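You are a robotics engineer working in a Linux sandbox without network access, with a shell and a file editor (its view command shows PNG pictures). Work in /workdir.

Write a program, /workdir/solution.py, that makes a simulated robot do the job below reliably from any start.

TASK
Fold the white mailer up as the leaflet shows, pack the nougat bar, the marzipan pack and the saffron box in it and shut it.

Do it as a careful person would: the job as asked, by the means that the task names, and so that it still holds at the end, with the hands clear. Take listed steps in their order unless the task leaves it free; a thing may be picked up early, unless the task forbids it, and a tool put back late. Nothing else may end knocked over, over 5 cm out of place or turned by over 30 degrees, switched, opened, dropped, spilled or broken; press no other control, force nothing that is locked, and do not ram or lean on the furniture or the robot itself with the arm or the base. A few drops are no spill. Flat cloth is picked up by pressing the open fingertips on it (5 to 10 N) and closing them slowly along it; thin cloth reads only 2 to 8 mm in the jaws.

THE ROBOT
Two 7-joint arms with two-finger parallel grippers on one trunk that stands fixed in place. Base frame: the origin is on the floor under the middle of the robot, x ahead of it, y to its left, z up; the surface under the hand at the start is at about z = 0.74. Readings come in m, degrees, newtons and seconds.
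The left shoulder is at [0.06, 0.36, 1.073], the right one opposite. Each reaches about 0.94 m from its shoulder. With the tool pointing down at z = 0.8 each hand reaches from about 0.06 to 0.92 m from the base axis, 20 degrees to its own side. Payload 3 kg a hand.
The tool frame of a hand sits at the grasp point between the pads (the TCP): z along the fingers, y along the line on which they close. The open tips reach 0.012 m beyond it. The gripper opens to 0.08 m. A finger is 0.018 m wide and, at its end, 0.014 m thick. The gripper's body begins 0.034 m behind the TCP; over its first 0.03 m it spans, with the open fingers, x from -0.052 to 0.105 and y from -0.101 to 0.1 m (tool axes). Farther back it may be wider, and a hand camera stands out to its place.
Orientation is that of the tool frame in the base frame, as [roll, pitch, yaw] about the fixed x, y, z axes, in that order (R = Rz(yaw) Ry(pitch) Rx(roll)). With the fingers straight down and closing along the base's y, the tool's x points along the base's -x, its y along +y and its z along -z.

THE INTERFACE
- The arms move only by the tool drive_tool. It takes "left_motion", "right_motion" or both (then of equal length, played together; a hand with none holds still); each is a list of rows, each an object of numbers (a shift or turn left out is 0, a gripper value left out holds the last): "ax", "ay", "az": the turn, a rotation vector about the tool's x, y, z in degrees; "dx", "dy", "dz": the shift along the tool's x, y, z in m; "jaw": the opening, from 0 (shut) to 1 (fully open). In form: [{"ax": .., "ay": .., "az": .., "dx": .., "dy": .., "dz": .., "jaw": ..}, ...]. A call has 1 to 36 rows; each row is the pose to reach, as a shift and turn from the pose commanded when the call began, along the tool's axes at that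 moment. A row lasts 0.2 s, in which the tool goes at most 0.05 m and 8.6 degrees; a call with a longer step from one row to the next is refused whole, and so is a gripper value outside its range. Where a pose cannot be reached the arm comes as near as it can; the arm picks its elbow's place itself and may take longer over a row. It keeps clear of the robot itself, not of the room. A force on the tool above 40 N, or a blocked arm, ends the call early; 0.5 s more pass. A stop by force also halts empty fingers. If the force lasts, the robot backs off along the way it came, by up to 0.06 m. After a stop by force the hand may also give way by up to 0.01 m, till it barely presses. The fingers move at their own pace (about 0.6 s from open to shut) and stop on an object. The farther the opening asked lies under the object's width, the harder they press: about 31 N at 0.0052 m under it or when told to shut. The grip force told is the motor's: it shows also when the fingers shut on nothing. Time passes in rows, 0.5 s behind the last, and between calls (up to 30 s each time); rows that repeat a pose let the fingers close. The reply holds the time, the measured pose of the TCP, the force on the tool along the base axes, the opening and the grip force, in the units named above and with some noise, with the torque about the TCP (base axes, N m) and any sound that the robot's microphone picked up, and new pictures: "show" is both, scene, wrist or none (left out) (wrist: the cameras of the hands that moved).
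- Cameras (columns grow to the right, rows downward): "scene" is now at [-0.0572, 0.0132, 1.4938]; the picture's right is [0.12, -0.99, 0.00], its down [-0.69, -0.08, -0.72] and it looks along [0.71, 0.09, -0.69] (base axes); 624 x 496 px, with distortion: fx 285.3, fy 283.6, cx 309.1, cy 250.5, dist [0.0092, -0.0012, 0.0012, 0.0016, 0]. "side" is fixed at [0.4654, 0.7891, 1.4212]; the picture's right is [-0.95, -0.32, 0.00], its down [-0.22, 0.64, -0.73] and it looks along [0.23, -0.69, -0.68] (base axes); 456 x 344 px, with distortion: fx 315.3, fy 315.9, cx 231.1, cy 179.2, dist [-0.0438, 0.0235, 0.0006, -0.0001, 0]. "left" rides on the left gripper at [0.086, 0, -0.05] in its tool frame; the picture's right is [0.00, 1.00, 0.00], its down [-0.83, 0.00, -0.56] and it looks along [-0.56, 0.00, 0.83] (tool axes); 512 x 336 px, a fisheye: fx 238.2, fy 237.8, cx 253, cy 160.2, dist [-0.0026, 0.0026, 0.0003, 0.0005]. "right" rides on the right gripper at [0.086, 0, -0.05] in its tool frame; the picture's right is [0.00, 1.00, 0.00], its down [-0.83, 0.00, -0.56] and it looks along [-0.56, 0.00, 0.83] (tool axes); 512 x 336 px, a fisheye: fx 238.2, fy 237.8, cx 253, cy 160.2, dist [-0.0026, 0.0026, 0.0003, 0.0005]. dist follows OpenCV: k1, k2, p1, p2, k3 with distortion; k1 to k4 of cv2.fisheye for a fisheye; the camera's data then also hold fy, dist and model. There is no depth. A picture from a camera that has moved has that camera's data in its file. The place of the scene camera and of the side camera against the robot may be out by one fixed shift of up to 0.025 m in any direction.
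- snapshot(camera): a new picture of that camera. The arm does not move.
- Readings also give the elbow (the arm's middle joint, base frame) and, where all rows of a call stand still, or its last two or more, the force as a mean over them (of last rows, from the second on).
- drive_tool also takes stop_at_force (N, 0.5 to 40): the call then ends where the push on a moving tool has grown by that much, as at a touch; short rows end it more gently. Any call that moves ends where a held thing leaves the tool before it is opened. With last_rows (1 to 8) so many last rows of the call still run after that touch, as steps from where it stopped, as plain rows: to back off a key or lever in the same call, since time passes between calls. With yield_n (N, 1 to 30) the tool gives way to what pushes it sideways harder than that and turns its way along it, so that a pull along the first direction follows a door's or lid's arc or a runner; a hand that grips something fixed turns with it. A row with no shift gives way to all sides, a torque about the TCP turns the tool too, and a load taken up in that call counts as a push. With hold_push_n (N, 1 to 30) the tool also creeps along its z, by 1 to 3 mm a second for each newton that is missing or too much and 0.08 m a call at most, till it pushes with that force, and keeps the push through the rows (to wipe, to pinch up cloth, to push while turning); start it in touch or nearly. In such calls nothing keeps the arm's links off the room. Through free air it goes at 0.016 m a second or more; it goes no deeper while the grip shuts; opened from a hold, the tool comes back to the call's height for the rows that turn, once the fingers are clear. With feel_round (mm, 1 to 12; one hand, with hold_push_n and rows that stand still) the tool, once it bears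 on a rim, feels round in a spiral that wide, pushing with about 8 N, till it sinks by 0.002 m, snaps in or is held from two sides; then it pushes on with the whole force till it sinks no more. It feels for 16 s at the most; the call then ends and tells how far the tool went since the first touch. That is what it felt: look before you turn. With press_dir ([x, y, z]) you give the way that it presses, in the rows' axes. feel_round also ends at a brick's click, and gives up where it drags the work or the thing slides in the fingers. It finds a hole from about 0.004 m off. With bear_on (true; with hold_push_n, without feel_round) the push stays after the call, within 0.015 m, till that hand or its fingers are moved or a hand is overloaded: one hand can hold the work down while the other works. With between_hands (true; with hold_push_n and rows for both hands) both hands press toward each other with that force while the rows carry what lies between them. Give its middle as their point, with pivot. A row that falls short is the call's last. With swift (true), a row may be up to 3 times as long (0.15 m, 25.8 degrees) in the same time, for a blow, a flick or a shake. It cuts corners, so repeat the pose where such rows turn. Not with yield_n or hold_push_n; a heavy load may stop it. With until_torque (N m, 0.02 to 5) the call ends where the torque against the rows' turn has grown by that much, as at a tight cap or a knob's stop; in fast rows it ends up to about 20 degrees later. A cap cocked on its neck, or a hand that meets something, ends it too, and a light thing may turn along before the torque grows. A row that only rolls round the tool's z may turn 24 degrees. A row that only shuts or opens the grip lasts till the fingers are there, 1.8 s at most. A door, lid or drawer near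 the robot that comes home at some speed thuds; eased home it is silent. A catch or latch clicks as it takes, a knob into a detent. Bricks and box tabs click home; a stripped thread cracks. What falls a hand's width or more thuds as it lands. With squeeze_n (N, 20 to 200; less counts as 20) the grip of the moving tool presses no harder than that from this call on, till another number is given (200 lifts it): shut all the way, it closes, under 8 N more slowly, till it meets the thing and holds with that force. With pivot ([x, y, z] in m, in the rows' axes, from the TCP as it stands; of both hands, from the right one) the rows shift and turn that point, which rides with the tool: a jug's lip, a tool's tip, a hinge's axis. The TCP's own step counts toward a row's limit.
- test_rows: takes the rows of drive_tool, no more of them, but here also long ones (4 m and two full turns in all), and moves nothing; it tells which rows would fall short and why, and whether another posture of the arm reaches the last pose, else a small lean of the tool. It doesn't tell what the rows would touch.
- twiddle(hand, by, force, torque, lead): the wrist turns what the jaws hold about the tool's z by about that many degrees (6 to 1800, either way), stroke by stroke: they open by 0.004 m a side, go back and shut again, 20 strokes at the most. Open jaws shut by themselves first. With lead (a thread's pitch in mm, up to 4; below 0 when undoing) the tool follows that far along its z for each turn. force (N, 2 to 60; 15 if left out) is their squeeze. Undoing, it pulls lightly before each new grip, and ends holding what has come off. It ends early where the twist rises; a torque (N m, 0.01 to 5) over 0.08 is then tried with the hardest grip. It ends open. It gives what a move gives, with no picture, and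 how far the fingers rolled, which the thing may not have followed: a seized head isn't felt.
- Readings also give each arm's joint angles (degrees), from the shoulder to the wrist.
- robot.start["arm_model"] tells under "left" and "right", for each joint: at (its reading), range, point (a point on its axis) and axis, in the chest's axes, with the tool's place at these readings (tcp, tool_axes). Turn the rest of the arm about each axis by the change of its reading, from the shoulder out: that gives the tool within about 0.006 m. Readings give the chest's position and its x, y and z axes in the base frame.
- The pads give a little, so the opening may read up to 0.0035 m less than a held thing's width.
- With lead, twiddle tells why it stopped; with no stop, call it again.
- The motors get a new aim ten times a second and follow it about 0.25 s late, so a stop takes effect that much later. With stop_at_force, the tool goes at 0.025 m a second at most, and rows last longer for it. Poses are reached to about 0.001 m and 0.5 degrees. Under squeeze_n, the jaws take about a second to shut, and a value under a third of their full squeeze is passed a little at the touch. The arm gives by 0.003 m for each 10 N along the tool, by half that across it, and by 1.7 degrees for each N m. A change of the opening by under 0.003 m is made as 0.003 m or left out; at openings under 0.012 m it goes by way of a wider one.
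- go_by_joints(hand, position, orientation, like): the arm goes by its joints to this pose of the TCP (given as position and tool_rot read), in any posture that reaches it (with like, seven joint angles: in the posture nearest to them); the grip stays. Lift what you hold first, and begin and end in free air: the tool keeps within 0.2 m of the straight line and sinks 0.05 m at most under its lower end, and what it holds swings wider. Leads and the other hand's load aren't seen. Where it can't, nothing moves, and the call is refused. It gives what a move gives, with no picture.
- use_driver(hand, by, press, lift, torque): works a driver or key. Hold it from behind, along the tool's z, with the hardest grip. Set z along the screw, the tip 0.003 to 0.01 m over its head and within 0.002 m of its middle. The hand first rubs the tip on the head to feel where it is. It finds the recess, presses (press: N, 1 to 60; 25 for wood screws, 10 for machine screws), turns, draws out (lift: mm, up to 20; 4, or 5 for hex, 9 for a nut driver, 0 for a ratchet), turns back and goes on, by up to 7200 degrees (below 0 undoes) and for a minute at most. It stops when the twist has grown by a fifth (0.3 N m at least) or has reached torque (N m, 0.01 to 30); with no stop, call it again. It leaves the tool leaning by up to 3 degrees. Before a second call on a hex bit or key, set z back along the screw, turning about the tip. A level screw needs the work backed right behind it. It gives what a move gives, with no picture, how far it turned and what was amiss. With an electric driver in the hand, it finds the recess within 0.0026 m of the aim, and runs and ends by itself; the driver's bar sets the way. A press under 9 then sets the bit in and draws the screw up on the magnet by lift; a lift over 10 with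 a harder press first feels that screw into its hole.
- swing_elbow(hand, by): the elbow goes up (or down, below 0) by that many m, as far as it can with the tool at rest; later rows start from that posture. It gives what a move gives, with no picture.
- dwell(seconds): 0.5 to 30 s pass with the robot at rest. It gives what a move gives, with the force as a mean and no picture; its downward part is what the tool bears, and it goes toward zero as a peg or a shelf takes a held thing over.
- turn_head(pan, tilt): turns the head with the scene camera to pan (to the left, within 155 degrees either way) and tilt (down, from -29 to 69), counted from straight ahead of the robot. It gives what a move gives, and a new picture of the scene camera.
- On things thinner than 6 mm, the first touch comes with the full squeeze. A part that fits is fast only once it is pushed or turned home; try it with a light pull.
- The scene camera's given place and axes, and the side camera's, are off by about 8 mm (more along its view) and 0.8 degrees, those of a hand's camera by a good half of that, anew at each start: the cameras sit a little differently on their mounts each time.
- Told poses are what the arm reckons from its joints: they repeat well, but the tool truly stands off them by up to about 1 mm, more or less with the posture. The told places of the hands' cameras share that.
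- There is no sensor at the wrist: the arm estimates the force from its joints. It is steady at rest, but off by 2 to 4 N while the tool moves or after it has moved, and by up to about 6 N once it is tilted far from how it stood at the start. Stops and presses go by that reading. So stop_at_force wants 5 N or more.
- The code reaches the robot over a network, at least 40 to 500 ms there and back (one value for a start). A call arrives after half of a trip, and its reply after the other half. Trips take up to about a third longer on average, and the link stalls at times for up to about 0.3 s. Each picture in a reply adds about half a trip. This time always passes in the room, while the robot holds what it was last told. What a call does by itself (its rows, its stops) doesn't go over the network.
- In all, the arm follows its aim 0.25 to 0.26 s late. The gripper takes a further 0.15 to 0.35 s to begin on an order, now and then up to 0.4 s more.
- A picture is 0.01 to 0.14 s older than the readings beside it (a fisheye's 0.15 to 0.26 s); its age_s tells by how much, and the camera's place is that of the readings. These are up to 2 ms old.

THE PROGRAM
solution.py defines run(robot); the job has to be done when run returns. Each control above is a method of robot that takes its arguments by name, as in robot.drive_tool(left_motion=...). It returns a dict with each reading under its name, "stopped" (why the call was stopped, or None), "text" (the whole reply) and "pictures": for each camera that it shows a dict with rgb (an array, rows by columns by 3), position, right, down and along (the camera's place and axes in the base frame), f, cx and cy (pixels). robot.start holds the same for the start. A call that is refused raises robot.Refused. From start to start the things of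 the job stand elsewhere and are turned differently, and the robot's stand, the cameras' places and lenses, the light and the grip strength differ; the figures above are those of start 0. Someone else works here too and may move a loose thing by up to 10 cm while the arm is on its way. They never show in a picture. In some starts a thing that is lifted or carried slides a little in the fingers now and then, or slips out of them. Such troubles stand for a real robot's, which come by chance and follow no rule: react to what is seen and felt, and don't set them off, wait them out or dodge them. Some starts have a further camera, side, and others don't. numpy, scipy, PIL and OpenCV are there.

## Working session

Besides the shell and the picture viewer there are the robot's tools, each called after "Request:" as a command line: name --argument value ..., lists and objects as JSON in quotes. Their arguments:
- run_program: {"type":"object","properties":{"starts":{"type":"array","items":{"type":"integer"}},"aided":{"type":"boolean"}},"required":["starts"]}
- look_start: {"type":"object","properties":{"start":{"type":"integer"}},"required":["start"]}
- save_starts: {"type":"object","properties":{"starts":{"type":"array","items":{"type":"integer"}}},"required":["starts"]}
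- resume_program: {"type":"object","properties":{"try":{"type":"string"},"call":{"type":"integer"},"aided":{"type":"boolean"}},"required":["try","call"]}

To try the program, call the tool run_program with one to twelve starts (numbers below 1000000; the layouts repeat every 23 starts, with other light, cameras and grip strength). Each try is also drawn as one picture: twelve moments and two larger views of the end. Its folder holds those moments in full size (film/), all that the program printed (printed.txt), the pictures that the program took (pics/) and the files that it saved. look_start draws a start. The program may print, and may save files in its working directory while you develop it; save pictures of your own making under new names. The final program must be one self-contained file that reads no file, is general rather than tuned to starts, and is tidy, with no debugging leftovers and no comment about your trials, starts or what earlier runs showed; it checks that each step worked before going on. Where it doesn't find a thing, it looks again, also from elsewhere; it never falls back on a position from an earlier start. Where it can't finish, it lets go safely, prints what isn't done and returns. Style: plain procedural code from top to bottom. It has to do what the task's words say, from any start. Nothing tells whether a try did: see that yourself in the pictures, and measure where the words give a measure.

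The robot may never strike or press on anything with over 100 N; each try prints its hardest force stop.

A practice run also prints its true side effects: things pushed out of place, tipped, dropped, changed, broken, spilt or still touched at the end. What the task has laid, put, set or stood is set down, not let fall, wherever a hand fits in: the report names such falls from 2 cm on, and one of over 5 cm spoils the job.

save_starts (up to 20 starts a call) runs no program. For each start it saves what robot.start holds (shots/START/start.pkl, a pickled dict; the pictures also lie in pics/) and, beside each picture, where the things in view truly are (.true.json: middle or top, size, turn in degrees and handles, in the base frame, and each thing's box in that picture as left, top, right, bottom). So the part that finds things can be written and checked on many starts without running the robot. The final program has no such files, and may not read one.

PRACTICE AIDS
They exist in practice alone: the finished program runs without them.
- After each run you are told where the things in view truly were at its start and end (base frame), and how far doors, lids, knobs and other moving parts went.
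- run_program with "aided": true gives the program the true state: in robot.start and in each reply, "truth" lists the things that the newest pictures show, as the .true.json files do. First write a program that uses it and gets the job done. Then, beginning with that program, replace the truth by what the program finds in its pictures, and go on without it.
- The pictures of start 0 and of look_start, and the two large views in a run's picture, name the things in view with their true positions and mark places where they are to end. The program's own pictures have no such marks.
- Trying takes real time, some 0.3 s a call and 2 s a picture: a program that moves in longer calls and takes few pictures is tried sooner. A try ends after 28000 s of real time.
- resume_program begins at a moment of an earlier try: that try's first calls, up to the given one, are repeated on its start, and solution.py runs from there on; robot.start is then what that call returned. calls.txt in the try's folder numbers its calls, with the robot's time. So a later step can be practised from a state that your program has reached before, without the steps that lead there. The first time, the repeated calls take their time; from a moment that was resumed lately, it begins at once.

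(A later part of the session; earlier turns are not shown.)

```bash
cd /workdir; cat see.py plan.py
```

```text
# ---------------------------------------------------------------- pictures

def picture(camera, data=None):
    """A camera's pose, lens and colours. tint holds log(R/G) and log(G/B), counted from the table's wood."""
    data = data or S['robot'].snapshot(camera=camera)['pictures'][camera]
    pose = shift(np.array(data['position']) * 1000)
    pose[:3, :3] = np.array([data['right'], data['down'], data['along']]).T
    logs = np.log(cv2.GaussianBlur(data['rgb'].astype(np.float32), (0, 0), 0.8) + 6)
    if camera in HANDS.values():
        rows, columns = np.indices(logs.shape[:2])
        across, down = np.abs(columns - data['cx']), rows - data['cy']
        logs[(down > 125 - across ** 2 / 1100) | (down > 52) & (across < 60 + opening(camera) * 1.2 + (down - 52) * 0.6)
             | (np.hypot(across, down) > 245)] = np.nan
    view = dict(data, camera=camera, pose=pose, light=logs[..., 1], tint=logs[..., :2] - logs[..., 1:])
    if camera not in S['wood']:
        tints = sample(view, 'tint', GRID[50:140, 70:270]).reshape(-1, 2)
        S['wood'][camera] = np.median(tints[np.abs(tints.sum(1) - 0.75) < 0.25], axis=0)
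    view['tint'] -= S['wood'][camera]
    view['card'] = np.clip(-view['tint'].sum(2) / 0.5, -0.1, 1)
    return view


def lens_pose(view, mounts=None):
    return view['pose'] @ (mounts or S['mounts']).get(view['camera'], np.eye(4))


def project(view, points, mounts=None):
    x, y, z = np.moveaxis(apply(inv(lens_pose(view, mounts)), points), -1, 0)
    k, off = view['dist'], np.hypot(x, y) + 1e-9
    if view.get('model') == 'fisheye':
        r = np.arctan2(off, z)
        r = r * (1 + k[0] * r ** 2 + k[1] * r ** 4 + k[2] * r ** 6 + k[3] * r ** 8)
    else:
        r = np.minimum(off / np.maximum(z, 1), 2)
        r = r * (1 + k[0] * r ** 2 + k[1] * r ** 4)
    return np.stack([view['cx'] + view['f'] * r * x / off, view['cy'] + view['fy'] * r * y / off], -1)


def lookup(image, pixels):
    if image.ndim == 3:
        return np.stack([lookup(image[..., k], pixels) for k in range(image.shape[2])], -1)
    return ndimage.map_coordinates(image, [pixels[..., 1], pixels[..., 0]], order=1, cval=np.nan)


def sample(view, layer, points):
    return lookup(view[layer], project(view, points))


def colour_seen(views, points, tint, within):
    """In how many of the views the points have that colour."""
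    return sum(np.linalg.norm(sample(view, 'tint', points) - tint, axis=-1) < within for view in views)


def best_match(evidence, outlines, yaws, cell, rim):
    """Score, cell and yaw at which the outlines best cover high evidence and are ringed by low."""
    half = int((np.linalg.norm(np.vstack(outlines), axis=1).max() + rim) / cell) + 2
    best = (-np.inf,)
    for yaw in yaws:
        inside = np.zeros((2 * half + 1,) * 2, np.uint8)
        for outline in outlines:
            corners = np.array(outline) @ turn(Z, yaw)[:2, :2].T / cell + half
            cv2.fillPoly(inside, [np.round(corners[:, ::-1] * 16).astype(np.int32)], 1, shift=4)
        ring = (cv2.distanceTransform(1 - inside, cv2.DIST_L2, 3) * cell <= rim) & (inside == 0)
        scores = cv2.filter2D(evidence.astype(np.float32), -1, inside / inside.sum() - ring / ring.sum(),
                              borderType=cv2.BORDER_CONSTANT)
        index = np.unravel_index(scores.argmax(), scores.shape)
        best = max(best, (scores[index], index, yaw))
    return best


# ---------------------------------------------------------------- finding the mailer

def panel_map():
    """The number of the panel at each mm of the flat blank, from (-300, -300) on."""
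    labels = np.full((600, 600), -1, np.int16)
    for k, panel in enumerate(PANELS.values()):
        cv2.fillPoly(labels, [np.round((np.array(panel[3])[:, ::-1] + 300) * 16).astype(np.int32)], k, shift=4)
    return labels


def edge_table():
    """Points along all outlines: panel number, place, outward direction, and whether the edge is a cut."""
    table = []
    for k, (name, (_, _, _, outline)) in enumerate(PANELS.items()):
        hinges = [PANELS[other] for other in PANELS if name in (other, PANELS[other][0])]
        corners = np.array(outline, float)
        for a, b in zip(corners, np.roll(corners, -1, 0)):
            length = np.linalg.norm(b - a)
            out = np.array([b[1] - a[1], a[0] - b[0]]) / length
            cut = not any(abs(out @ axis[:2]) < 1e-6 and abs(out @ (a - hinge)) < 0.1 for _, hinge, axis, _ in hinges)
            table += [(k, *(a + (b - a) * t / length), *out, cut) for t in np.arange(4, length - 3, 6)]
    table = np.array(table)
    return table[:, 0].astype(int), table[:, 1:3], table[:, 3:5], table[:, 5] > 0


GLARE = 0.4  # pixels by which bright card spreads in a picture
FOLD_BULGE = 0.8
FIRM = (0, 90)  # a crease that is set to just one of these angles is taken as known
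PANEL_MAP = panel_map()
EDGE_PANEL, EDGE_PLACE, EDGE_OUT, EDGE_CUT = edge_table()


def stacked_frames(box, angles):
    return np.array(list(panel_frames(box, angles).values()))


def on_edges(frames, chosen, face, out=0.0):
    """Where the chosen edge points are, on the given faces and so far outside their outlines."""
    flat = np.c_[EDGE_PLACE[chosen] + out * EDGE_OUT[chosen], face, np.ones(len(chosen))]
    return np.einsum('nij,nj->ni', frames[EDGE_PANEL[chosen], :3], flat)


def meets_card(frames, eye, points, reach):
    """Whether the rays from the eye through the points meet a panel, within reach times their length."""
    met = np.zeros(len(points), bool)
    for k, back in enumerate(inv(frames)):
        start = apply(back, eye)
        rays = apply(back, points) - start
        t = (CARD / 2 - start[2]) / (rays[:, 2] + 1e-9)
        i, j = np.clip(start[:2] + t[:, None] * rays[:, :2] + 300.5, 0, 599).astype(int).T
        met |= (PANEL_MAP[i, j] == k) & (t > 0) & (t < reach)
    return met


def visible_edges(view, frames):
    """The edge points at which this view should show card against wood or against a brown cut face."""
    eye = lens_pose(view)[:3, 3]
    chosen = np.arange(len(EDGE_PANEL))
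    sight = (inv(frames) @ np.r_[eye, 1])[EDGE_PANEL, :3] - np.c_[EDGE_PLACE, np.full(len(chosen), CARD / 2)]
    face = CARD * np.where(EDGE_CUT, sight[:, 2] > 0, 0.5)
    places = [on_edges(frames, chosen, face, out) for out in (-3, 0, 3)]
    pixels = [project(view, points) for points in places]
    cut_width = EDGE_CUT * (sight[:, :2] * EDGE_OUT).sum(1) / (sight ** 2).sum(1) * CARD * view['f']
    good = ((np.linalg.norm(pixels[1] - pixels[0], axis=1) > 0.6) & np.isfinite(lookup(view['card'], pixels[1]))
            & (np.abs(sight[:, 2]) > 0.15 * np.linalg.norm(sight, axis=1))
            & ~meets_card(frames, eye, places[0], 0.995) & ~meets_card(frames, eye, places[2], 0.995)
            & ((cut_width > 2) | ~meets_card(frames, eye, places[2], np.inf)))
    return chosen[good], face[good]


def edge_steps(view, frames, span):
    """Near each visible edge point, where the card ends in the picture and how clearly."""
    chosen, face = visible_edges(view, frames)
    points = on_edges(frames, chosen, face)
    outward = on_edges(frames, chosen, face, 1) - points
    along = np.cross(outward, frames[EDGE_PANEL[chosen], :3, 2])
    pixels = project(view, points)
    normal = (project(view, points + along) - pixels)[:, ::-1] * (1, -1)
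    normal *= (np.sign((normal * (project(view, points + outward) - pixels)).sum(1)) / np.linalg.norm(normal, axis=1))[:, None]
    offsets = np.arange(-span - 2, span + 2.1, 0.5)
    profile = lookup(view['card'], pixels[:, None] + offsets[:, None] * normal[:, None])
    drop = np.nan_to_num(sum(profile[:, k:k - 8] - profile[:, 8 - k:len(offsets) - k] for k in (0, 1, 2)) / 3)
    peak = (drop * (1 - 0.4 * (offsets[4:-4] / span) ** 2)).argmax(1)
    weights = np.maximum(drop - 0.6 * drop[np.arange(len(peak)), peak, None], 0)
    weights *= np.abs(np.arange(drop.shape[1]) - peak[:, None]) <= 4
    found = (weights @ offsets[4:-4]) / (weights.sum(1) + 1e-9)
    found -= GLARE + ~EDGE_CUT[chosen] * FOLD_BULGE * view['f'] / np.linalg.norm(points - lens_pose(view)[:3, 3], axis=1)
    return chosen, face, normal, pixels + found[:, None] * normal, drop[np.arange(len(peak)), peak] > 0.14


def fit_mailer(views, calibrate=False):
    """Fit the box's pose and its creases (and the cameras' mounts) to the edges. Gives the share that fits."""
    box, angles = S['box'], dict(S['angles'])
    spread = [30, 30, 0.3, 0.3, 0.3, 15] + [0.01 if calibrate else 1.2 if angles[name] in FIRM else 6 for name in PANELS]
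    spread = np.array(spread + [5, 5, 5, 0.6, 0.6, 0.6] * 2 * calibrate)

    def model(values):
        mounts = {hand: from_rotvec(v[3:], v[:3]) for hand, v in zip(HANDS.values(), values[6 + len(PANELS):].reshape(-1, 6))}
        return (box @ from_rotvec(values[3:6], values[:3]),
                {name: angles[name] + change for name, change in zip(PANELS, values[6:])}, mounts or S['mounts'])

    def misses(values):
        pose, folds, mounts = model(values)
        frames = stacked_frames(pose, folds)
        return np.concatenate([((project(view, on_edges(frames, chosen, face), mounts) - found) * normal).sum(1)
                               for view, (chosen, face, normal, found, _) in zip(views, steps)])

    values = np.zeros(len(spread))
    for span in (14, 10, 7, 5, 4, 3, 3):
        frames = stacked_frames(S['box'], S['angles'])
        steps = [edge_steps(view, frames, span) for view in views]
        clear = np.concatenate([step[4] for step in steps])
        miss = misses(values)
        slopes = np.array([(misses(values + 0.01 * unit) - miss) / 0.01 for unit in np.eye(len(values))]).T
        change = np.zeros(len(values))
        for _ in range(6):
            weights = 0.2 * clear / (1 + ((miss + slopes @ change) / (span / 4)) ** 2) ** 2
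            stiffness = slopes.T * weights @ slopes + np.diag(spread ** -2.0)
            change = -np.linalg.solve(stiffness, slopes.T @ (weights * miss) + values / spread ** 2)
        values += change
        S['box'], S['angles'], S['mounts'] = model(values)
    fits = clear & (np.abs(misses(values)) < 2)
    panels = EDGE_PANEL[np.concatenate([step[0] for step in steps])]
    S['shown'] = {name: (fits[panels == k].sum(), (panels == k).sum()) for k, name in enumerate(PANELS)}
    S['doubt'] = np.sqrt(np.diag(inv(stiffness)))
    return fits.sum() / max(len(fits), 60)


def find_flat_blank(views):
    wood = colour_seen(views, GRID, (0, 0), 0.11) > 0
    evidence = np.where(wood, -1, colour_seen(views, GRID, (-0.2, -0.33), 0.13) > 0)
    score, index, yaw = best_match(evidence, [panel[3] for panel in PANELS.values()], range(-180, 180, 3), CELL, 25)
    S['box'] = level(GRID[index], yaw)
    return score


def contrast(view, frames, gap, changes=np.eye(4)[None]):
    """For each change of place, how much more like card it looks just inside the edges than just outside."""
    chosen, face = visible_edges(view, frames)
    keep = slice(None, None, 1 + len(changes) * len(chosen) // 600000)
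    inside, outside = [sample(view, 'card', (on_edges(frames, chosen[keep], face[keep], out) @ changes[:, :3, :3].swapaxes(1, 2)
                                             + changes[:, None, :3, 3])) for out in (-gap, gap)]
    return np.nan_to_num(inside - outside - 0.15).sum(1) * keep.step


def search_place(views, reach, turns):
    """Move the model to the best place within reach."""
    steps = np.linspace(-reach, reach, 25 if reach > 50 else 13)
    changes = S['box'] @ np.array([shift(u, v) @ turn(Z, yaw) for u in steps for v in steps
                                   for yaw in range(-turns, turns + 1, 3)]) @ inv(S['box'])
    frames = stacked_frames(S['box'], S['angles'])
    scores = sum(contrast(view, frames, steps[1] - steps[0], changes) for view in views)
    offsets = np.linalg.norm(changes[:, :3] @ S['box'][:, 3] - S['box'][:3, 3], axis=1)
    S['box'] = changes[np.argmax(scores * (1 - 0.2 * offsets / reach))] @ S['box']


def search_crease(views, name, low, high):
    angles = np.arange(low + 0.5, high + 1, 3)
    scores = [sum(contrast(view, stacked_frames(S['box'], S['angles'] | {name: angle}), 4)[0] for view in views)
              for angle in angles]
    S['angles'][name] = float(angles[np.argmax(scores)])


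def look(*hands, ranges=None):
    """Update the model from the hands' cameras; ranges gives the creases whose angles are in doubt."""
    views = [picture(hand) for hand in hands]
    box, angles = S['box'], S['angles']
    for reach, turns, share in ((24, 6, 0.5), (120, 30, 0.65)):
        S['box'], S['angles'] = box, dict(angles)
        search_place(views, reach, turns)
        for name, (low, high) in (ranges or {}).items():
            search_crease(views, name, low, high)
        if fit_mailer(views) > share:
            S['box'] = level(S['box'][:2, 3], heading(S['box']))
            S['angles'].update({name: angle for name, angle in angles.items() if angle in FIRM and name not in (ranges or {})})
            return True
    S['box'], S['angles'] = box, angles
    return False

# ---------------------------------------------------------------- room to work

def distance_map(blocked):
    """Distance from each cell to the blocked ones; below 0 inside them."""
    return CELL * (ndimage.distance_transform_edt(~blocked) - ndimage.distance_transform_edt(blocked))


def largest(mask):
    labels, _ = ndimage.label(ndimage.binary_opening(mask, iterations=2))
    return labels == np.bincount(labels[labels > 0], minlength=2)[1:].argmax() + 1


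def map_table(views):
    """Sort the table into free wood, the low tray, and everything else, which counts as tall."""
    i, j = np.moveaxis(np.clip(apply(inv(S['box']), GRID)[..., :2] + 300, 0, 599).astype(int), -1, 0)
    blank = ndimage.binary_dilation(PANEL_MAP[i, j] >= 0, iterations=3)
    votes = colour_seen(views, GRID, (0, 0), 0.11)
    sure = largest((votes > 0.7 * colour_seen(views, GRID, (0, 0), np.inf)) | blank)
    rows, columns = [np.flatnonzero(count > 0.35 * count.max()) for count in (sure.sum(1), sure.sum(0))]
    wood = (votes > 0) & largest((votes > 0) | blank)
    top = np.zeros_like(wood)
    top[rows[0]:, columns[0]:columns[-1] + 1] = True
    green = top & ~wood & (colour_seen(views, GRID, TRAY, 0.07) > 0)
    tray = np.zeros(wood.shape, np.uint8)
    patch = np.argwhere(largest(ndimage.binary_closing(green, iterations=3)))
    if len(patch):
        cv2.fillConvexPoly(tray, cv2.boxPoints(cv2.minAreaRect(patch[:, ::-1])).round().astype(np.int32), 1)
    other = top & ~wood & ~blank & ~ndimage.binary_dilation(tray, iterations=3)
    tall = ndimage.binary_opening(other, iterations=3)
    S['to_tall'], S['to_any'], S['to_edge'] = distance_map(tall), distance_map(tall | (tray > 0)), distance_map(~top)
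    S['tray'] = GRID[tray > 0]


def least(name, places, points):
    """For each place of the box, the least value of a distance map under its points."""
    points = np.unique(np.round(np.reshape(points, (-1, 3))[:, :2] / 8) * 8, axis=0)
    cells = (places[:, :2, :2] @ points.T + places[:, :2, 3:] - GRID[0, 0, :2, None]) / CELL + 0.5
    i, j = [np.clip(cells[:, k].astype(int), 0, GRID.shape[k] - 1) for k in (0, 1)]
    return S[name][i, j].min(1, initial=999)


def lack(value, wanted, scale):
    return (np.maximum(wanted - value, 0) / scale) ** 2


def unit(vectors):
    return vectors / np.linalg.norm(vectors, axis=-1, keepdims=True)


def posture(hand, poses):
    """With the elbow up: points along the arm, the wrist's distance from the shoulder, and its three joints."""
    shoulder, axis = SHOULDERS[hand], poses[..., :3, 2]
    hub = poses[..., :3, 3] - 222 * axis
    wrist = hub
    for _ in range(4):
        span = np.linalg.norm(wrist - shoulder, axis=-1, keepdims=True)
        line = (wrist - shoulder) / span
        across = unit(np.cross(Z, line))
        droop = np.degrees(np.arccos(np.clip((span ** 2 + 392.8 ** 2 - 326.6 ** 2) / (2 * span * 392.8), -1, 1))) + 12.1
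        forearm = cos(droop) * line + sin(droop) * np.cross(across, line)
        hinge = unit(np.cross(forearm, axis))
        wrist = hub - 88 * np.cross(axis, hinge)
    twist = np.arctan2((np.cross(across, hinge) * forearm).sum(-1), (across * hinge).sum(-1))
    roll = np.arctan2((poses[..., :3, 0] * hinge).sum(-1), (poses[..., :3, 1] * hinge).sum(-1))
    bend = np.arccos((forearm * axis).sum(-1))
    roll = np.degrees(roll) * -np.sign(shoulder[1])
    points = np.stack([wrist, hub, hub + 100 * axis] + [wrist - back * forearm for back in (70, 140, 210)], -2)
    return points, span[..., 0], np.degrees(twist), np.degrees(bend), (roll + 225) % 360 - 225


def strain(hand, poses):
    """0 for poses that the arm reaches at ease; about 1 where it gets tight."""
    points, span, twist, bend, roll = posture(hand, poses)
    wrist = points[..., 0, :]
    far_shoulder = np.linalg.norm(wrist - SHOULDERS[hand] * (1, -1, 1), axis=-1)
    return (lack(-span, -670, 35) + lack(-span, -700, 3) + lack(span, 350, 30) + lack(-np.abs(twist), -95, 20) + lack(bend, 25, 10)
            + lack(-bend, -150, 15) + lack(-np.abs(roll + 45), -145, 20) + lack(wrist[..., 0], 250, 30)
            + lack(far_shoulder, 320, 30))


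def crowding(places, scene):
    """For each place of the box: over 1 where the arms come too near each other."""
    left, right = [posture(hand, places[:, None] @ np.array(scene[hand]))[0] for hand in HANDS.values()]
    gaps = np.linalg.norm(left[:, :, None, :, None] - right[:, None, :, None], axis=-1).min((1, 2, 3, 4))
    return lack(gaps, 175, 20) + lack(gaps, 150, 4)


HAND_POINTS = np.array([(0, y, 0) for y in (-40, 0, 40)] + [(105, 0, -46), (105, 0, -85)]
                       + [(x, y, z) for x in (-31, 31) for y in (-100, -50, 0, 50, 100) for z in (-46, -112)]
                       + [(60 * cos(a), 60 * sin(a), z) for a in range(0, 360, 45) for z in (-170, -260)])


def shape(angles, pose=np.eye(4)):
    chosen = np.arange(len(EDGE_PANEL))
    return on_edges(stacked_frames(pose, angles), chosen, np.full(len(chosen), CARD / 2))


def trouble_at(places, scenes, card, resting, proven=None):
    """How bad each place of the box is for the card's points and the hands' poses; resting points need the table.

    A scene holds poses that the hands take at the same time. Only the strain beyond that at a proven place counts.
    """
    points = np.vstack([card] + [apply(T, HAND_POINTS) for scene in scenes for poses in scene.values() for T in poses])
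    low = least('to_any', places, points[points[:, 2] < 34])
    high = np.min([least('to_tall', places, points[(points[:, 2] > z) & (points[:, 2] < z + 100)]) + 0.2 * max(z, 0)
                   for z in (-10, 90, 190)], axis=0)
    cost = (lack(low, 25, 15) + lack(low, 10, 3) + lack(high, 40, 20) + lack(high, 15, 4)
            + lack(least('to_edge', places, [(u, v, 0) for u, v in resting]), 20, 8))
    for scene in scenes:
        for hand, poses in scene.items():
            borne = 0 if proven is None else strain(hand, proven @ np.array(poses))
            cost += np.maximum(strain(hand, places[:, None] @ np.array(poses)) - borne, 0).max(1)
        if len(scene) == 2:
            cost += crowding(places, scene)
    return cost


def best_place(liked, yaws, *needs, reach=180):
    """The place nearest to the liked one (x, y, yaw) that meets the needs."""
    steps = np.arange(-reach, reach + 1, 12)
    changes = np.array([(x, y, yaw - liked[2]) for x in steps for y in steps for yaw in yaws])
    places = np.array([level((0, 0), yaw) for yaw in yaws] * len(steps) ** 2)
    places[:, :2, 3] = changes[:, :2] + liked[:2]
    proven = level(liked, liked[2]) if len(yaws) > 1 else None
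    cost = np.concatenate([trouble_at(part, *needs, proven) for part in np.array_split(places, len(yaws))])
    return places[np.argmin(cost + ((changes / (90, 120, 30)) ** 2).sum(1))]
```

```bash
cd /workdir; cat steps.py
```

```text
# ---------------------------------------------------------------- surveying

def survey():
    """Find the flat blank from three sides with each hand, which also calibrates their cameras, and map the table."""
    for aside in (0, 90, -90):
        views = []
        for x, y, camera, lean in ((500, 0, 180, 0), (600, 40, 100, 15), (650, -20, 15, 0)):
            swing({'left': tool((x, aside + 360 + y, TABLE + 290), camera, lean, camera),
                   'right': tool((x, aside - 100 - y, TABLE + 290), -camera, lean, -camera)}, jaw={'left': 0, 'right': 0})
            views += [picture('left'), picture('right')]
        if find_flat_blank(views) > 1.1 and fit_mailer(views, calibrate=True) > 0.8:
            S['box'], S['angles'] = level(S['box'][:2, 3], heading(S['box'])), dict(FLAT)
            map_table(views + [picture(hand, S['robot'].start['pictures'][hand]) for hand in HANDS.values()])
            return
        S['mounts'] = {}
    raise Trouble('the flat mailer was not found')


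def locate(*hands, ranges=None):
    """Look at the box from where the hands are; failing that, with the first of them from above."""
    if look(*hands, ranges=ranges):
        return
    hand = hands[0]
    start = S[hand]
    for u, v in ((0, 0), (60, -60), (-60, -60)):
        swing({hand: tool(apply(S['box'], (u, v, 260)) + 70 * start[:3, 0] * (1, 1, 0), heading(start))}, 260)
        if look(hand, ranges=ranges):
            return swing({hand: start}, 260)
    raise Trouble('the mailer is not where it should be')


def take_hold(hand, hold):
    """Grasp a wall; hold is the hand's pose while the box stands level."""
    for _ in range(3):
        rocked = crease('floor', S['angles']['floor']) @ hold
        swing({hand: S['box'] @ rocked @ shift(0, 0, -60)}, 125, jaw={hand: 34})
        if not work({hand: rocked}, stop_at_force=12):
            grip(hand, 0, squeeze_n=200)
            if 1.2 < opening(hand) < 12:
                return
        let_go(hand, 100)
        locate(hand, ranges={'floor': (0, 27)})
    raise Trouble('a wall could not be grasped')


def slide(hand, goal):
    """Slide the box by the wall that the hand holds, round what stands in the way."""
    S['place'] = goal
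    for _ in range(5):
        hold, start = local(hand), S['box']
        if apart(start, goal) < 25:
            return
        angle = (heading(goal) - heading(start) + 120) % 360 - 120
        count = int(max(abs(angle) / 15, np.linalg.norm(goal[:2, 3] - start[:2, 3]) / 60)) + 1
        way = []
        for t in np.arange(1, count) / count:
            yaw = heading(start) + t * angle
            way.append(best_place((*(start[:2, 3] * (1 - t) + goal[:2, 3] * t), yaw), [yaw], [{hand: [hold]}],
                                  shape(S['angles']), [(0, 0)], reach=96))
        move({hand: [above(place, 2) @ hold for place in [start] + way + [goal]] + [goal @ hold]}, step=25, twist=6, watch=True)
        reached = S[hand] @ inv(hold)
        S['box'] = level(reached[:2, 3], heading(reached))
        if opening(hand) < 1.2:
            let_go(hand, 100)
            locate(hand, ranges={'floor': (0, 27), 'front': (40, 92)})
            take_hold(hand, crease('front', S['angles']['front'] - 90) @ hold)
            work({hand: hold}, step=5)
            S['angles'].update(floor=0, front=89)
    raise Trouble('the mailer could not be moved')


# ---------------------------------------------------------------- the front wall

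def pinch(u, skew=0, camera=0, v=-98.5):
    """A hand that pinches the front wall from its free edge, in flat coordinates."""
    return shift(u, v, CARD / 2) @ turn(Z, skew) @ tool((0, 0, 0), camera, 90, -90)


def front_hold(grasp, angle=90, roll=0, lift=0):
    """The hand on the raised front wall; the box may be rolled onto a side crease."""
    return shift(0, 0, lift) @ turn(Y, roll, (np.sign(roll) * 98.2, 0, 0)) @ crease('front', angle) @ grasp


def front_grasp():
    """Where the right hand has the upright front wall now."""
    return inv(front_hold(np.eye(4))) @ local('right')


def at_edge(side, u, v, z, lean=2.9, width=60, depth=0):
    """The pad of the outer finger is at the blank's front edge."""
    return tool((u, v, z), 90 - 90 * side, lean, -90, (0, side * width / 2, -depth))


def on_lid(u, lean, toward, v=170):
    """Shut fingers on the lid. A hand that leans far has its camera on top."""
    return tool((u, v, 3), toward + 180 * (lean > 20), lean, toward)


def plan_scoop():
    """How far to push the blank back first, which hand takes its edge and where, and how the other holds the lid."""
    pushes = np.arange(0, 121, 30)
    places = np.array([S['box'] @ shift(0, push) for push in pushes])
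    to_push = (pushes > 0) * (1 + trouble_at(places, [], shape({}), [(0, 0)])) + pushes / 100
    options = []
    for side, u, lean, toward in product(HANDS, (-70, -40, 40, 70), (18, 35), (0, 25, 50, 90)):
        holder = on_lid(np.clip(u, -40, 40), lean, 90 + side * toward)
        scene = {HANDS[-side]: [holder],
                 HANDS[side]: [at_edge(side, u, -150, 0), at_edge(side, u, -135, 9.5, 30, 80), at_edge(side, u, -78, 104),
                               at_edge(side, u, -51, 138, 38, 0, 20), front_hold(pinch(u, 0, 90 - 90 * side), 55)]}
        costs = trouble_at(places, [scene], np.zeros((1, 3)), [(u, -135), (u, 170)]) + to_push
        options.append((costs.min() + (side < 0) + (abs(u) + lean) / 300, pushes[costs.argmin()], side, u, holder))
    return min(options, key=lambda option: option[0])[1:]


def push_blank(side, distance):
    """Push the flat blank toward its lid, with the finger's pad beside the notch."""
    hand = HANDS[side]
    work({hand: [at_edge(side, 17, -131, 60), at_edge(side, 17, -131, 8)]})
    work({hand: at_edge(side, 17, -131, 1.3)}, step=4)
    work({hand: at_edge(side, 17, distance - 123.5, 1.3)}, step=6)
    work({hand: at_edge(side, 17, distance - 130, 1.3)}, step=4)
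    work({hand: at_edge(side, 17, distance - 133, 120)})
    S['box'] = S['box'] @ shift(0, distance)


def scoop(side, u, holder):
    """With the lid held down, lift the front edge by the pad, then go under it and pinch it."""
    def edge(*values):
        return at_edge(side, u, *values)

    def arc(angle, push=7.5):
        radius = 180 - push - 2 * (angle / 37) ** 2
        return edge(56.5 - radius * cos(angle), radius * sin(angle))

    hand, other = HANDS[side], HANDS[-side]
    work({hand: edge(-133, 10), other: above(holder, 37)})
    work({hand: [edge(-133, -0.3), edge(-121.5, -0.3)], other: above(holder, 9)}, step=3.5)
    bear_on(other, 16)
    work({hand: [edge(-121.5, -2.5), edge(-116, -2.5)]}, step=1.5)
    work({hand: [arc(angle) for angle in np.r_[np.arange(-0.3, 10, 0.7), np.arange(11, 39, 1.3)]]})
    work({hand: [arc(38, -12), edge(-150, 90)]})
    work({hand: edge(-135, 40, 30, 80)}, jaw={hand: 80})
    work({hand: edge(-135, 9.5, 30, 80)}, step=10)
    if not work({hand: edge(-106, 9.5, 30, 80)}, stop_at_force=6):
        work({hand: edge(-51, 138, 38, 0, 20)}, step=8)
        grip(hand, 0, squeeze_n=40)
    lift_off(other, 110)
    return holds_card(hand)


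def take_blank():
    """Pick up the front wall, and by it bring the blank to where there is room."""
    for _ in range(6):
        push, side, u, holder = plan_scoop()
        hand, other, expected = HANDS[side], HANDS[-side], S['box']
        swing({other: expected @ above(holder, 170), hand: expected @ at_edge(side, u, -133, 130)}, jaw={other: 0, hand: 60})
        if not look(hand, other):
            survey()
        elif np.linalg.norm(S['box'][:2, 3] - expected[:2, 3]) > 15:
            continue
        elif push:
            push_blank(side, push)
        elif scoop(side, u, holder):
            grasp = pinch(u, 0, 90 - 90 * side)
            work({hand: front_hold(grasp, 55, lift=15)}, step=15)
            work({hand: [front_hold(grasp, angle, lift=-1) for angle in range(55, 91, 5)]}, step=5)
            S['angles'].update(floor=3, front=86, back=10)
            park(other)
            slide(hand, first_place())
            return let_go(hand, 90)
        else:
            lift_off(hand, 60)
    raise Trouble('the front wall could not be picked up')


def on_front(v, z):
    """The lower edge of the outer finger's pad."""
    return tool((40, v, z), 0, contact=(0, 17, 0))


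def fold_front():
    """Press the front wall far over, so that it springs back to upright, and pinch it near its right end."""
    S['angles'].update(floor=8, front=50, back=9)
    over_front = tool((60, -90, 130), 0)
    swing({'left': S['box'] @ above(LID_HOLD, 150), 'right': S['box'] @ over_front}, jaw={'left': 0, 'right': 46})
    locate('right', 'left', ranges={'front': (35, 70)})
    work({'left': above(LID_HOLD, 37)})
    work({'left': above(LID_HOLD, 9)}, step=10)
    bear_on('left', 24)
    way = [on_front(v, z) for v, z in ((-72, 60), (-39, 56), (-9, 56))]
    for height in (25, 22, 19, 16):
        edge = apply(panel_frames(np.eye(4), S['angles'])['front'], (0, -123.5, 0))[1]
        work({'right': [on_front(edge - 15, 100), on_front(edge - 15, 62)]}, step=15)
        work({'right': way}, jaw={'right': 34}, step=8)
        work({'right': [on_front(2, height)] * 3}, step=2)
        deepest = measured('right')
        work({'right': way[::-1] + [on_front(-72, 95)]}, step=8)
        work({'right': over_front})
        S['angles'].update({'floor': 5, 'front': 86, 'back': 5, ('front ear', -1): -15, ('front ear', 1): -15})
        locate('right')
        _, v, z = apply(inv(S['box']) @ deepest, (0, 17, 0))
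        if np.degrees(np.arctan2(z - CARD / 2, -56.5 - v)) > 151.3:
            break
    else:
        raise Trouble('the front wall does not fold')
    S['angles'].update(floor=5, front=89)
    take_hold('right', front_hold(CORNER[1], 89))
    lift_off('left', 110)
    work({'right': front_hold(CORNER[1], lift=-1)}, step=5)
    S['angles'].update(floor=0, front=89, back=4)


LID_HOLD = on_lid(30, 18, 90, 195)
CORNER = {1: pinch(68, 15), -1: pinch(-62, -22, 180, -100)}


# ---------------------------------------------------------------- the back wall

def under_wing(out, z):
    return tool((-105 - 0.707 * out, 191.5 + 0.707 * out, z), -135, 30, 135, (0, 40, 0))


def left_wing_hold(pitch, back, lid):
    return (turn(X, pitch, (0, -56.5, 1.5)) @ crease('back', back) @ crease('lid', lid) @ shift(-105, 193, 1.5)
            @ tool((0, 0, 0), -135, 90, 135))


BACK_FOLD = [(22, 18, 3), (0, 60, -10), (0, 105, -55), (0, 135, -88), (0, 70, -43)]
OPEN_BACK = {'front': 90, 'back': 52, 'lid': -38}


def first_place():
    scenes = [{'right': [on_front(2, 25)], 'left': [LID_HOLD]},
              {'right': [front_hold(CORNER[1])], 'left': [under_wing(55, 11)] + [left_wing_hold(*stage) for stage in BACK_FOLD]}]
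    return best_place((570, 80, -20), range(-60, 41, 10), scenes, shape({'front': 90}), [(0, -40), (40, 0), (20, 170)])


def fold_back():
    """Pinch the lid's left wing and fold the back wall over with it."""
    if apart(S['box'], S['place']) > 50:
        park('left')
        slide('right', S['place'])
    for _ in range(3):
        swing({'left': S['box'] @ under_wing(55, 110)}, jaw={'left': 80})
        look('left', 'right')
        grasp = front_grasp()
        work({'left': under_wing(55, 25), 'right': front_hold(grasp, 85, roll=10)})
        work({'left': [under_wing(55, 11), under_wing(22, 11)]}, step=6)
        work({'right': front_hold(grasp, 85)}, twist=4)
        work({'left': left_wing_hold(*BACK_FOLD[0])}, step=10, twist=4)
        grip('left', 0, squeeze_n=40)
        if holds_card('left'):
            work({'left': [left_wing_hold(*stage) for stage in route(BACK_FOLD, 5)]}, step=15, twist=5)
        folded = holds_card('left')
        let_go('left', 130)
        work({'right': front_hold(grasp)})
        if folded:
            return S['angles'].update(OPEN_BACK)
    raise Trouble('the back wall could not be folded by the wing')


# ---------------------------------------------------------------- the left side

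def left_pad(out, v, z, camera, lean=0):
    """The inner face of the open outer finger; camera is 0 outward and 90 toward the front."""
    return tool((-out, v, z), 180 + camera, lean, 180, (0, 40, 0))


def left_tips(out, v, z=34, lean=0, camera=0):
    return tool((-out, v, z), 180 + camera, lean, 90)


LEFT_BACK_EAR = [left_pad(*point) for point in (
    (175, 108, 29, 45, 18), (136, 104, 29, 45, 18), (134, 68, 30, 45, 15), (124, 42, 32, 55, 8), (108, 28, 32, 75, 3),
    (92, 26, 32, 90), (70, 33, 32, 90))]
LEFT_FRONT_EAR = [left_tips(*point) for point in (
    (128, -106, 34, 12), (135, -80, 34, 8), (133, -45, 34, 4), (112, -28), (88, -22), (68, -26))]


def second_place():
    scenes = [{'right': [front_hold(CORNER[1])], 'left': LEFT_BACK_EAR[::2] + LEFT_FRONT_EAR[::2]}]
    return best_place((620, 90, -75), range(-105, -44, 10), scenes, shape(OPEN_BACK), [(-110, -30), (-110, 30), (20, 0)])


def ears_in(hand, side):
    ears = [('front ear', side), ('back ear', side)]
    S['angles'].update(dict.fromkeys(ears, 72))
    locate(hand, ranges=dict.fromkeys(ears, (-24, 84)))
    return min(S['angles'][ear] for ear in ears) > 40


def fold_left_ears():
    slide('right', second_place())
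    for _ in range(3):
        swing({'left': S['box'] @ left_pad(185, 108, 150, 45, 18)}, 150, jaw={'left': 80})
        look('left', 'right')
        work({'left': left_pad(175, 108, 45, 45, 18)})
        work({'left': LEFT_BACK_EAR}, step=8, twist=6)
        work({'left': [left_pad(120, 20, 32, 90), left_pad(125, 10, 90, 90)]}, step=12)
        grip('left', 0)
        work({'left': [left_tips(135, -50, 100, 6, 50), left_tips(128, -106, 90, 12)]})
        work({'left': LEFT_FRONT_EAR}, step=8)
        work({'left': [left_tips(70, -18), left_tips(70, -15, 90)]}, step=10)
        work({'left': left_tips(130, 0, 170)})
        if ears_in('left', -1):
            return park('left')
    raise Trouble('the left ears do not stay in')


def prebend_left():
    """Roll the box onto its left wall, which then stays far enough up for a finger to go under it."""
    slide('right', third_place())
    look('left', 'right')
    work({'right': [front_hold(front_grasp(), roll=-angle) for angle in route([0, 60, 0], 5)]})
    S['angles']['outer', -1] = 20


FLAP_GRASP = shift(45, 268, 1.5) @ tool((0, 0, 0), 170, 90, 80)
FLAP_FOLD = [(89, -14, 3), (89, -50, 10), (89, -105, 58), (89, -112, 108), (89, -55, 55)]


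def flap_hold(back, lid, flap=0, grasp=FLAP_GRASP):
    return crease('back', back) @ crease('lid', lid) @ crease('flap', flap) @ grasp


def under_flap(out, below, angles):
    place = apply(panel_frames(np.eye(4), angles)['flap'], (45 + 0.17 * out, 268 + out, 0))
    return tool(place - below * Z, 170, 30, 80, (0, 40, 0))


def under_side(side, angle, lean=20, extra=0):
    return tool((side * (98.2 + 138 * cos(angle) + extra), -5, 1.5 + 138 * sin(angle)), 270, lean, 90 - 90 * side,
                (0, side * 14, -18))


def astride_side(side, z, lean=0, out=95):
    return tool((side * out, -5, z), 270, lean, 90 - 90 * side)


def third_place():
    scenes = [{'right': [front_hold(CORNER[1]), under_side(-1, 17, extra=25), under_side(-1, 55)],
               'left': [under_flap(65, 20, OPEN_BACK), flap_hold(72, -27)]},
              {'right': [astride_side(-1, 25)], 'left': [flap_hold(*stage) for stage in FLAP_FOLD]},
              {'right': [front_hold(CORNER[1], roll=-angle) for angle in (30, 60)]}]
    return best_place((565, 30, -15), range(-35, 46, 10), scenes, shape(OPEN_BACK), [(-130, 0), (60, 0)])


def take_flap():
    """Pinch the flap, so that the lid steers the back wall."""
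    for _ in range(3):
        swing({'left': S['box'] @ under_flap(65, -90, OPEN_BACK)}, 220, jaw={'left': 80})
        look('left', 'right', ranges={'lid': (-55, -20)})
        work({'left': [under_flap(65, 20, S['angles']), under_flap(3, 20, S['angles'])]}, step=15)
        work({'left': flap_hold(72, -27)}, step=10, twist=4)
        grip('left', 0, squeeze_n=200)
        if holds_card('left'):
            return S['angles'].update(back=72, lid=-27)
        let_go('left', 70)
    raise Trouble('the flap could not be grasped')


def raise_side(hand, side, start):
    work({hand: [under_side(side, angle) for angle in np.linspace(start, 55, 6)]
          + [under_side(side, angle, 15) for angle in np.linspace(60, 90, 6)]}, step=10)


def roll_in(hand, side):
    """Sweep the inner wall over the ears with the inner finger, and squeeze and press it until its tabs click."""
    def over(out, z, lean=15):
        return tool((side * out, -5, z), 270, lean, 90 - 90 * side, (0, side * 32, 0))

    work({hand: over(107, 118)}, jaw={hand: 50})
    work({hand: [over(95 + 50 * cos(angle), 71 + 50 * sin(angle)) for angle in range(105, 181, 15)]}, step=10)
    work({hand: [over(54, 50, 8), over(56, 29, 0)]}, step=8)
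    work({hand: astride_side(side, 29, out=92)}, jaw={hand: 30}, step=2, squeeze_n=200)
    for _ in range(5):
        work({hand: [astride_side(side, 29)] * 3}, jaw={hand: 8.5})
        if opening(hand) > 11:
            work({hand: [astride_side(side, 30, 7), astride_side(side, 29)]}, twist=2)
        if opening(hand) < 11:
            work({hand: astride_side(side, 15)}, step=1.5)
            if 'click' in S['reply']['text']:
                S['angles'].update({(name, side): 90 for name in ('front ear', 'back ear', 'outer', 'top', 'inner')})
                work({hand: astride_side(side, 28)}, jaw={hand: 25})
                work({hand: astride_side(side, 24)}, step=1.5)
                return grip(hand, 0)
        work({hand: astride_side(side, 29)}, jaw={hand: 24})
    raise Trouble('the tabs of the %s wall did not click in' % HANDS[side])


def leave_side(hand):
    """Let go of a side wall, pressing its tabs fully home on the way."""
    grip(hand, 24)
    bear_on(hand, 22)
    back_off(hand, 110)


def close_left_side():
    """The left hand holds the back wall upright by the flap while the right one rolls the side in."""
    prebend_left()
    take_flap()
    let_go('right', 50)
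    swing({'right': S['box'] @ above(under_side(-1, 17, extra=25), 80)}, jaw={'right': 0})
    look('right', ranges={('outer', -1): (0, 35)})
    grasp = inv(flap_hold(72, -27, 0, np.eye(4))) @ local('left')
    work({'right': [under_side(-1, 17, extra=25), under_side(-1, 17)]}, step=10)
    raise_side('right', -1, 17)
    work({'left': [flap_hold(*stage, 0, grasp) for stage in legs((72, -27), (92, -12), 3)]}, step=10)
    roll_in('right', -1)
    S['angles'].update(front=87, back=90, lid=-13)
    look('right', 'left')
    fold_flap()


def fold_flap():
    grasp = inv(flap_hold(*FLAP_FOLD[0], np.eye(4))) @ local('left')
    work({'left': [flap_hold(*stage, grasp) for stage in route(FLAP_FOLD, 5)]}, step=15, twist=5)
    if not holds_card('left'):
        raise Trouble('the flap slipped from the fingers')
    let_go('left', 70)
    S['angles'].update(front=88, back=89, lid=-55, flap=52)
    look('left', ranges={'lid': (-80, -20)})
    park('left')


# ---------------------------------------------------------------- the right side

def right_tips(u, v, z=42, lean=10, forward=0):
    return shift(u, v, z) @ turn(X, forward) @ tool((0, 0, 0), 270, lean, 0)


RIGHT_BACK_EAR = [right_tips(*point) for point in (
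    (195, 76, 44, 20, 12), (137, 74, 44, 20, 12), (136, 45, 42, 15, 8), (124, 26, 42, 10, 3), (102, 16), (80, 18), (68, 32), (68, 43))]
RIGHT_FRONT_EAR = [right_tips(*point) for point in (
    (135, -95), (140, -60), (134, -40), (122, -25), (102, -16), (80, -18), (68, -32), (68, -43))]


def fourth_place():
    scenes = [{'right': [astride_side(-1, 24), front_hold(CORNER[-1], roll=-10)]},
              {'right': [front_hold(CORNER[-1])],
               'left': RIGHT_BACK_EAR[::3] + RIGHT_FRONT_EAR[::3] + [under_side(1, 21, extra=25), under_side(1, 55), astride_side(1, 24)]}]
    return best_place((580, 150, 100), range(70, 141, 10), scenes, shape(S['angles']), [(-98, 0), (95, 0)])


def fold_right_ears():
    slide('right', fourth_place())
    leave_side('right')
    locate('right', ranges={'lid': (-80, -20)})
    take_hold('right', front_hold(CORNER[-1], 88))
    slide('right', S['place'])
    travel('left', S['box'] @ right_tips(200, 0, 200, 20))
    grip('left', 0)
    look('left')
    for _ in range(3):
        work({'left': [right_tips(200, 76, 130, 20, 12), RIGHT_BACK_EAR[0]]})
        work({'left': RIGHT_BACK_EAR}, step=8)
        work({'left': [right_tips(68, 15), right_tips(68, 0, 85), right_tips(135, -95, 85)]}, step=15)
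        work({'left': RIGHT_FRONT_EAR}, step=8)
        work({'left': [right_tips(68, -15), right_tips(68, -10, 100), right_tips(170, -10, 150)]}, step=15)
        if ears_in('left', 1):
            return
    raise Trouble('the right ears do not stay in')


def close_right_side():
    grasp = front_grasp()
    work({'left': above(under_side(1, 21, extra=25), 80)})
    work({'right': front_hold(grasp, roll=-10)}, twist=3)
    work({'left': [under_side(1, 21, extra=25), under_side(1, 21)]}, step=10)
    work({'right': front_hold(grasp)}, twist=3)
    raise_side('left', 1, 21)
    roll_in('left', 1)
    let_go('right', 60)
    move({'right': shift(0, -150, 60) @ S['right']})
    park('right')
```

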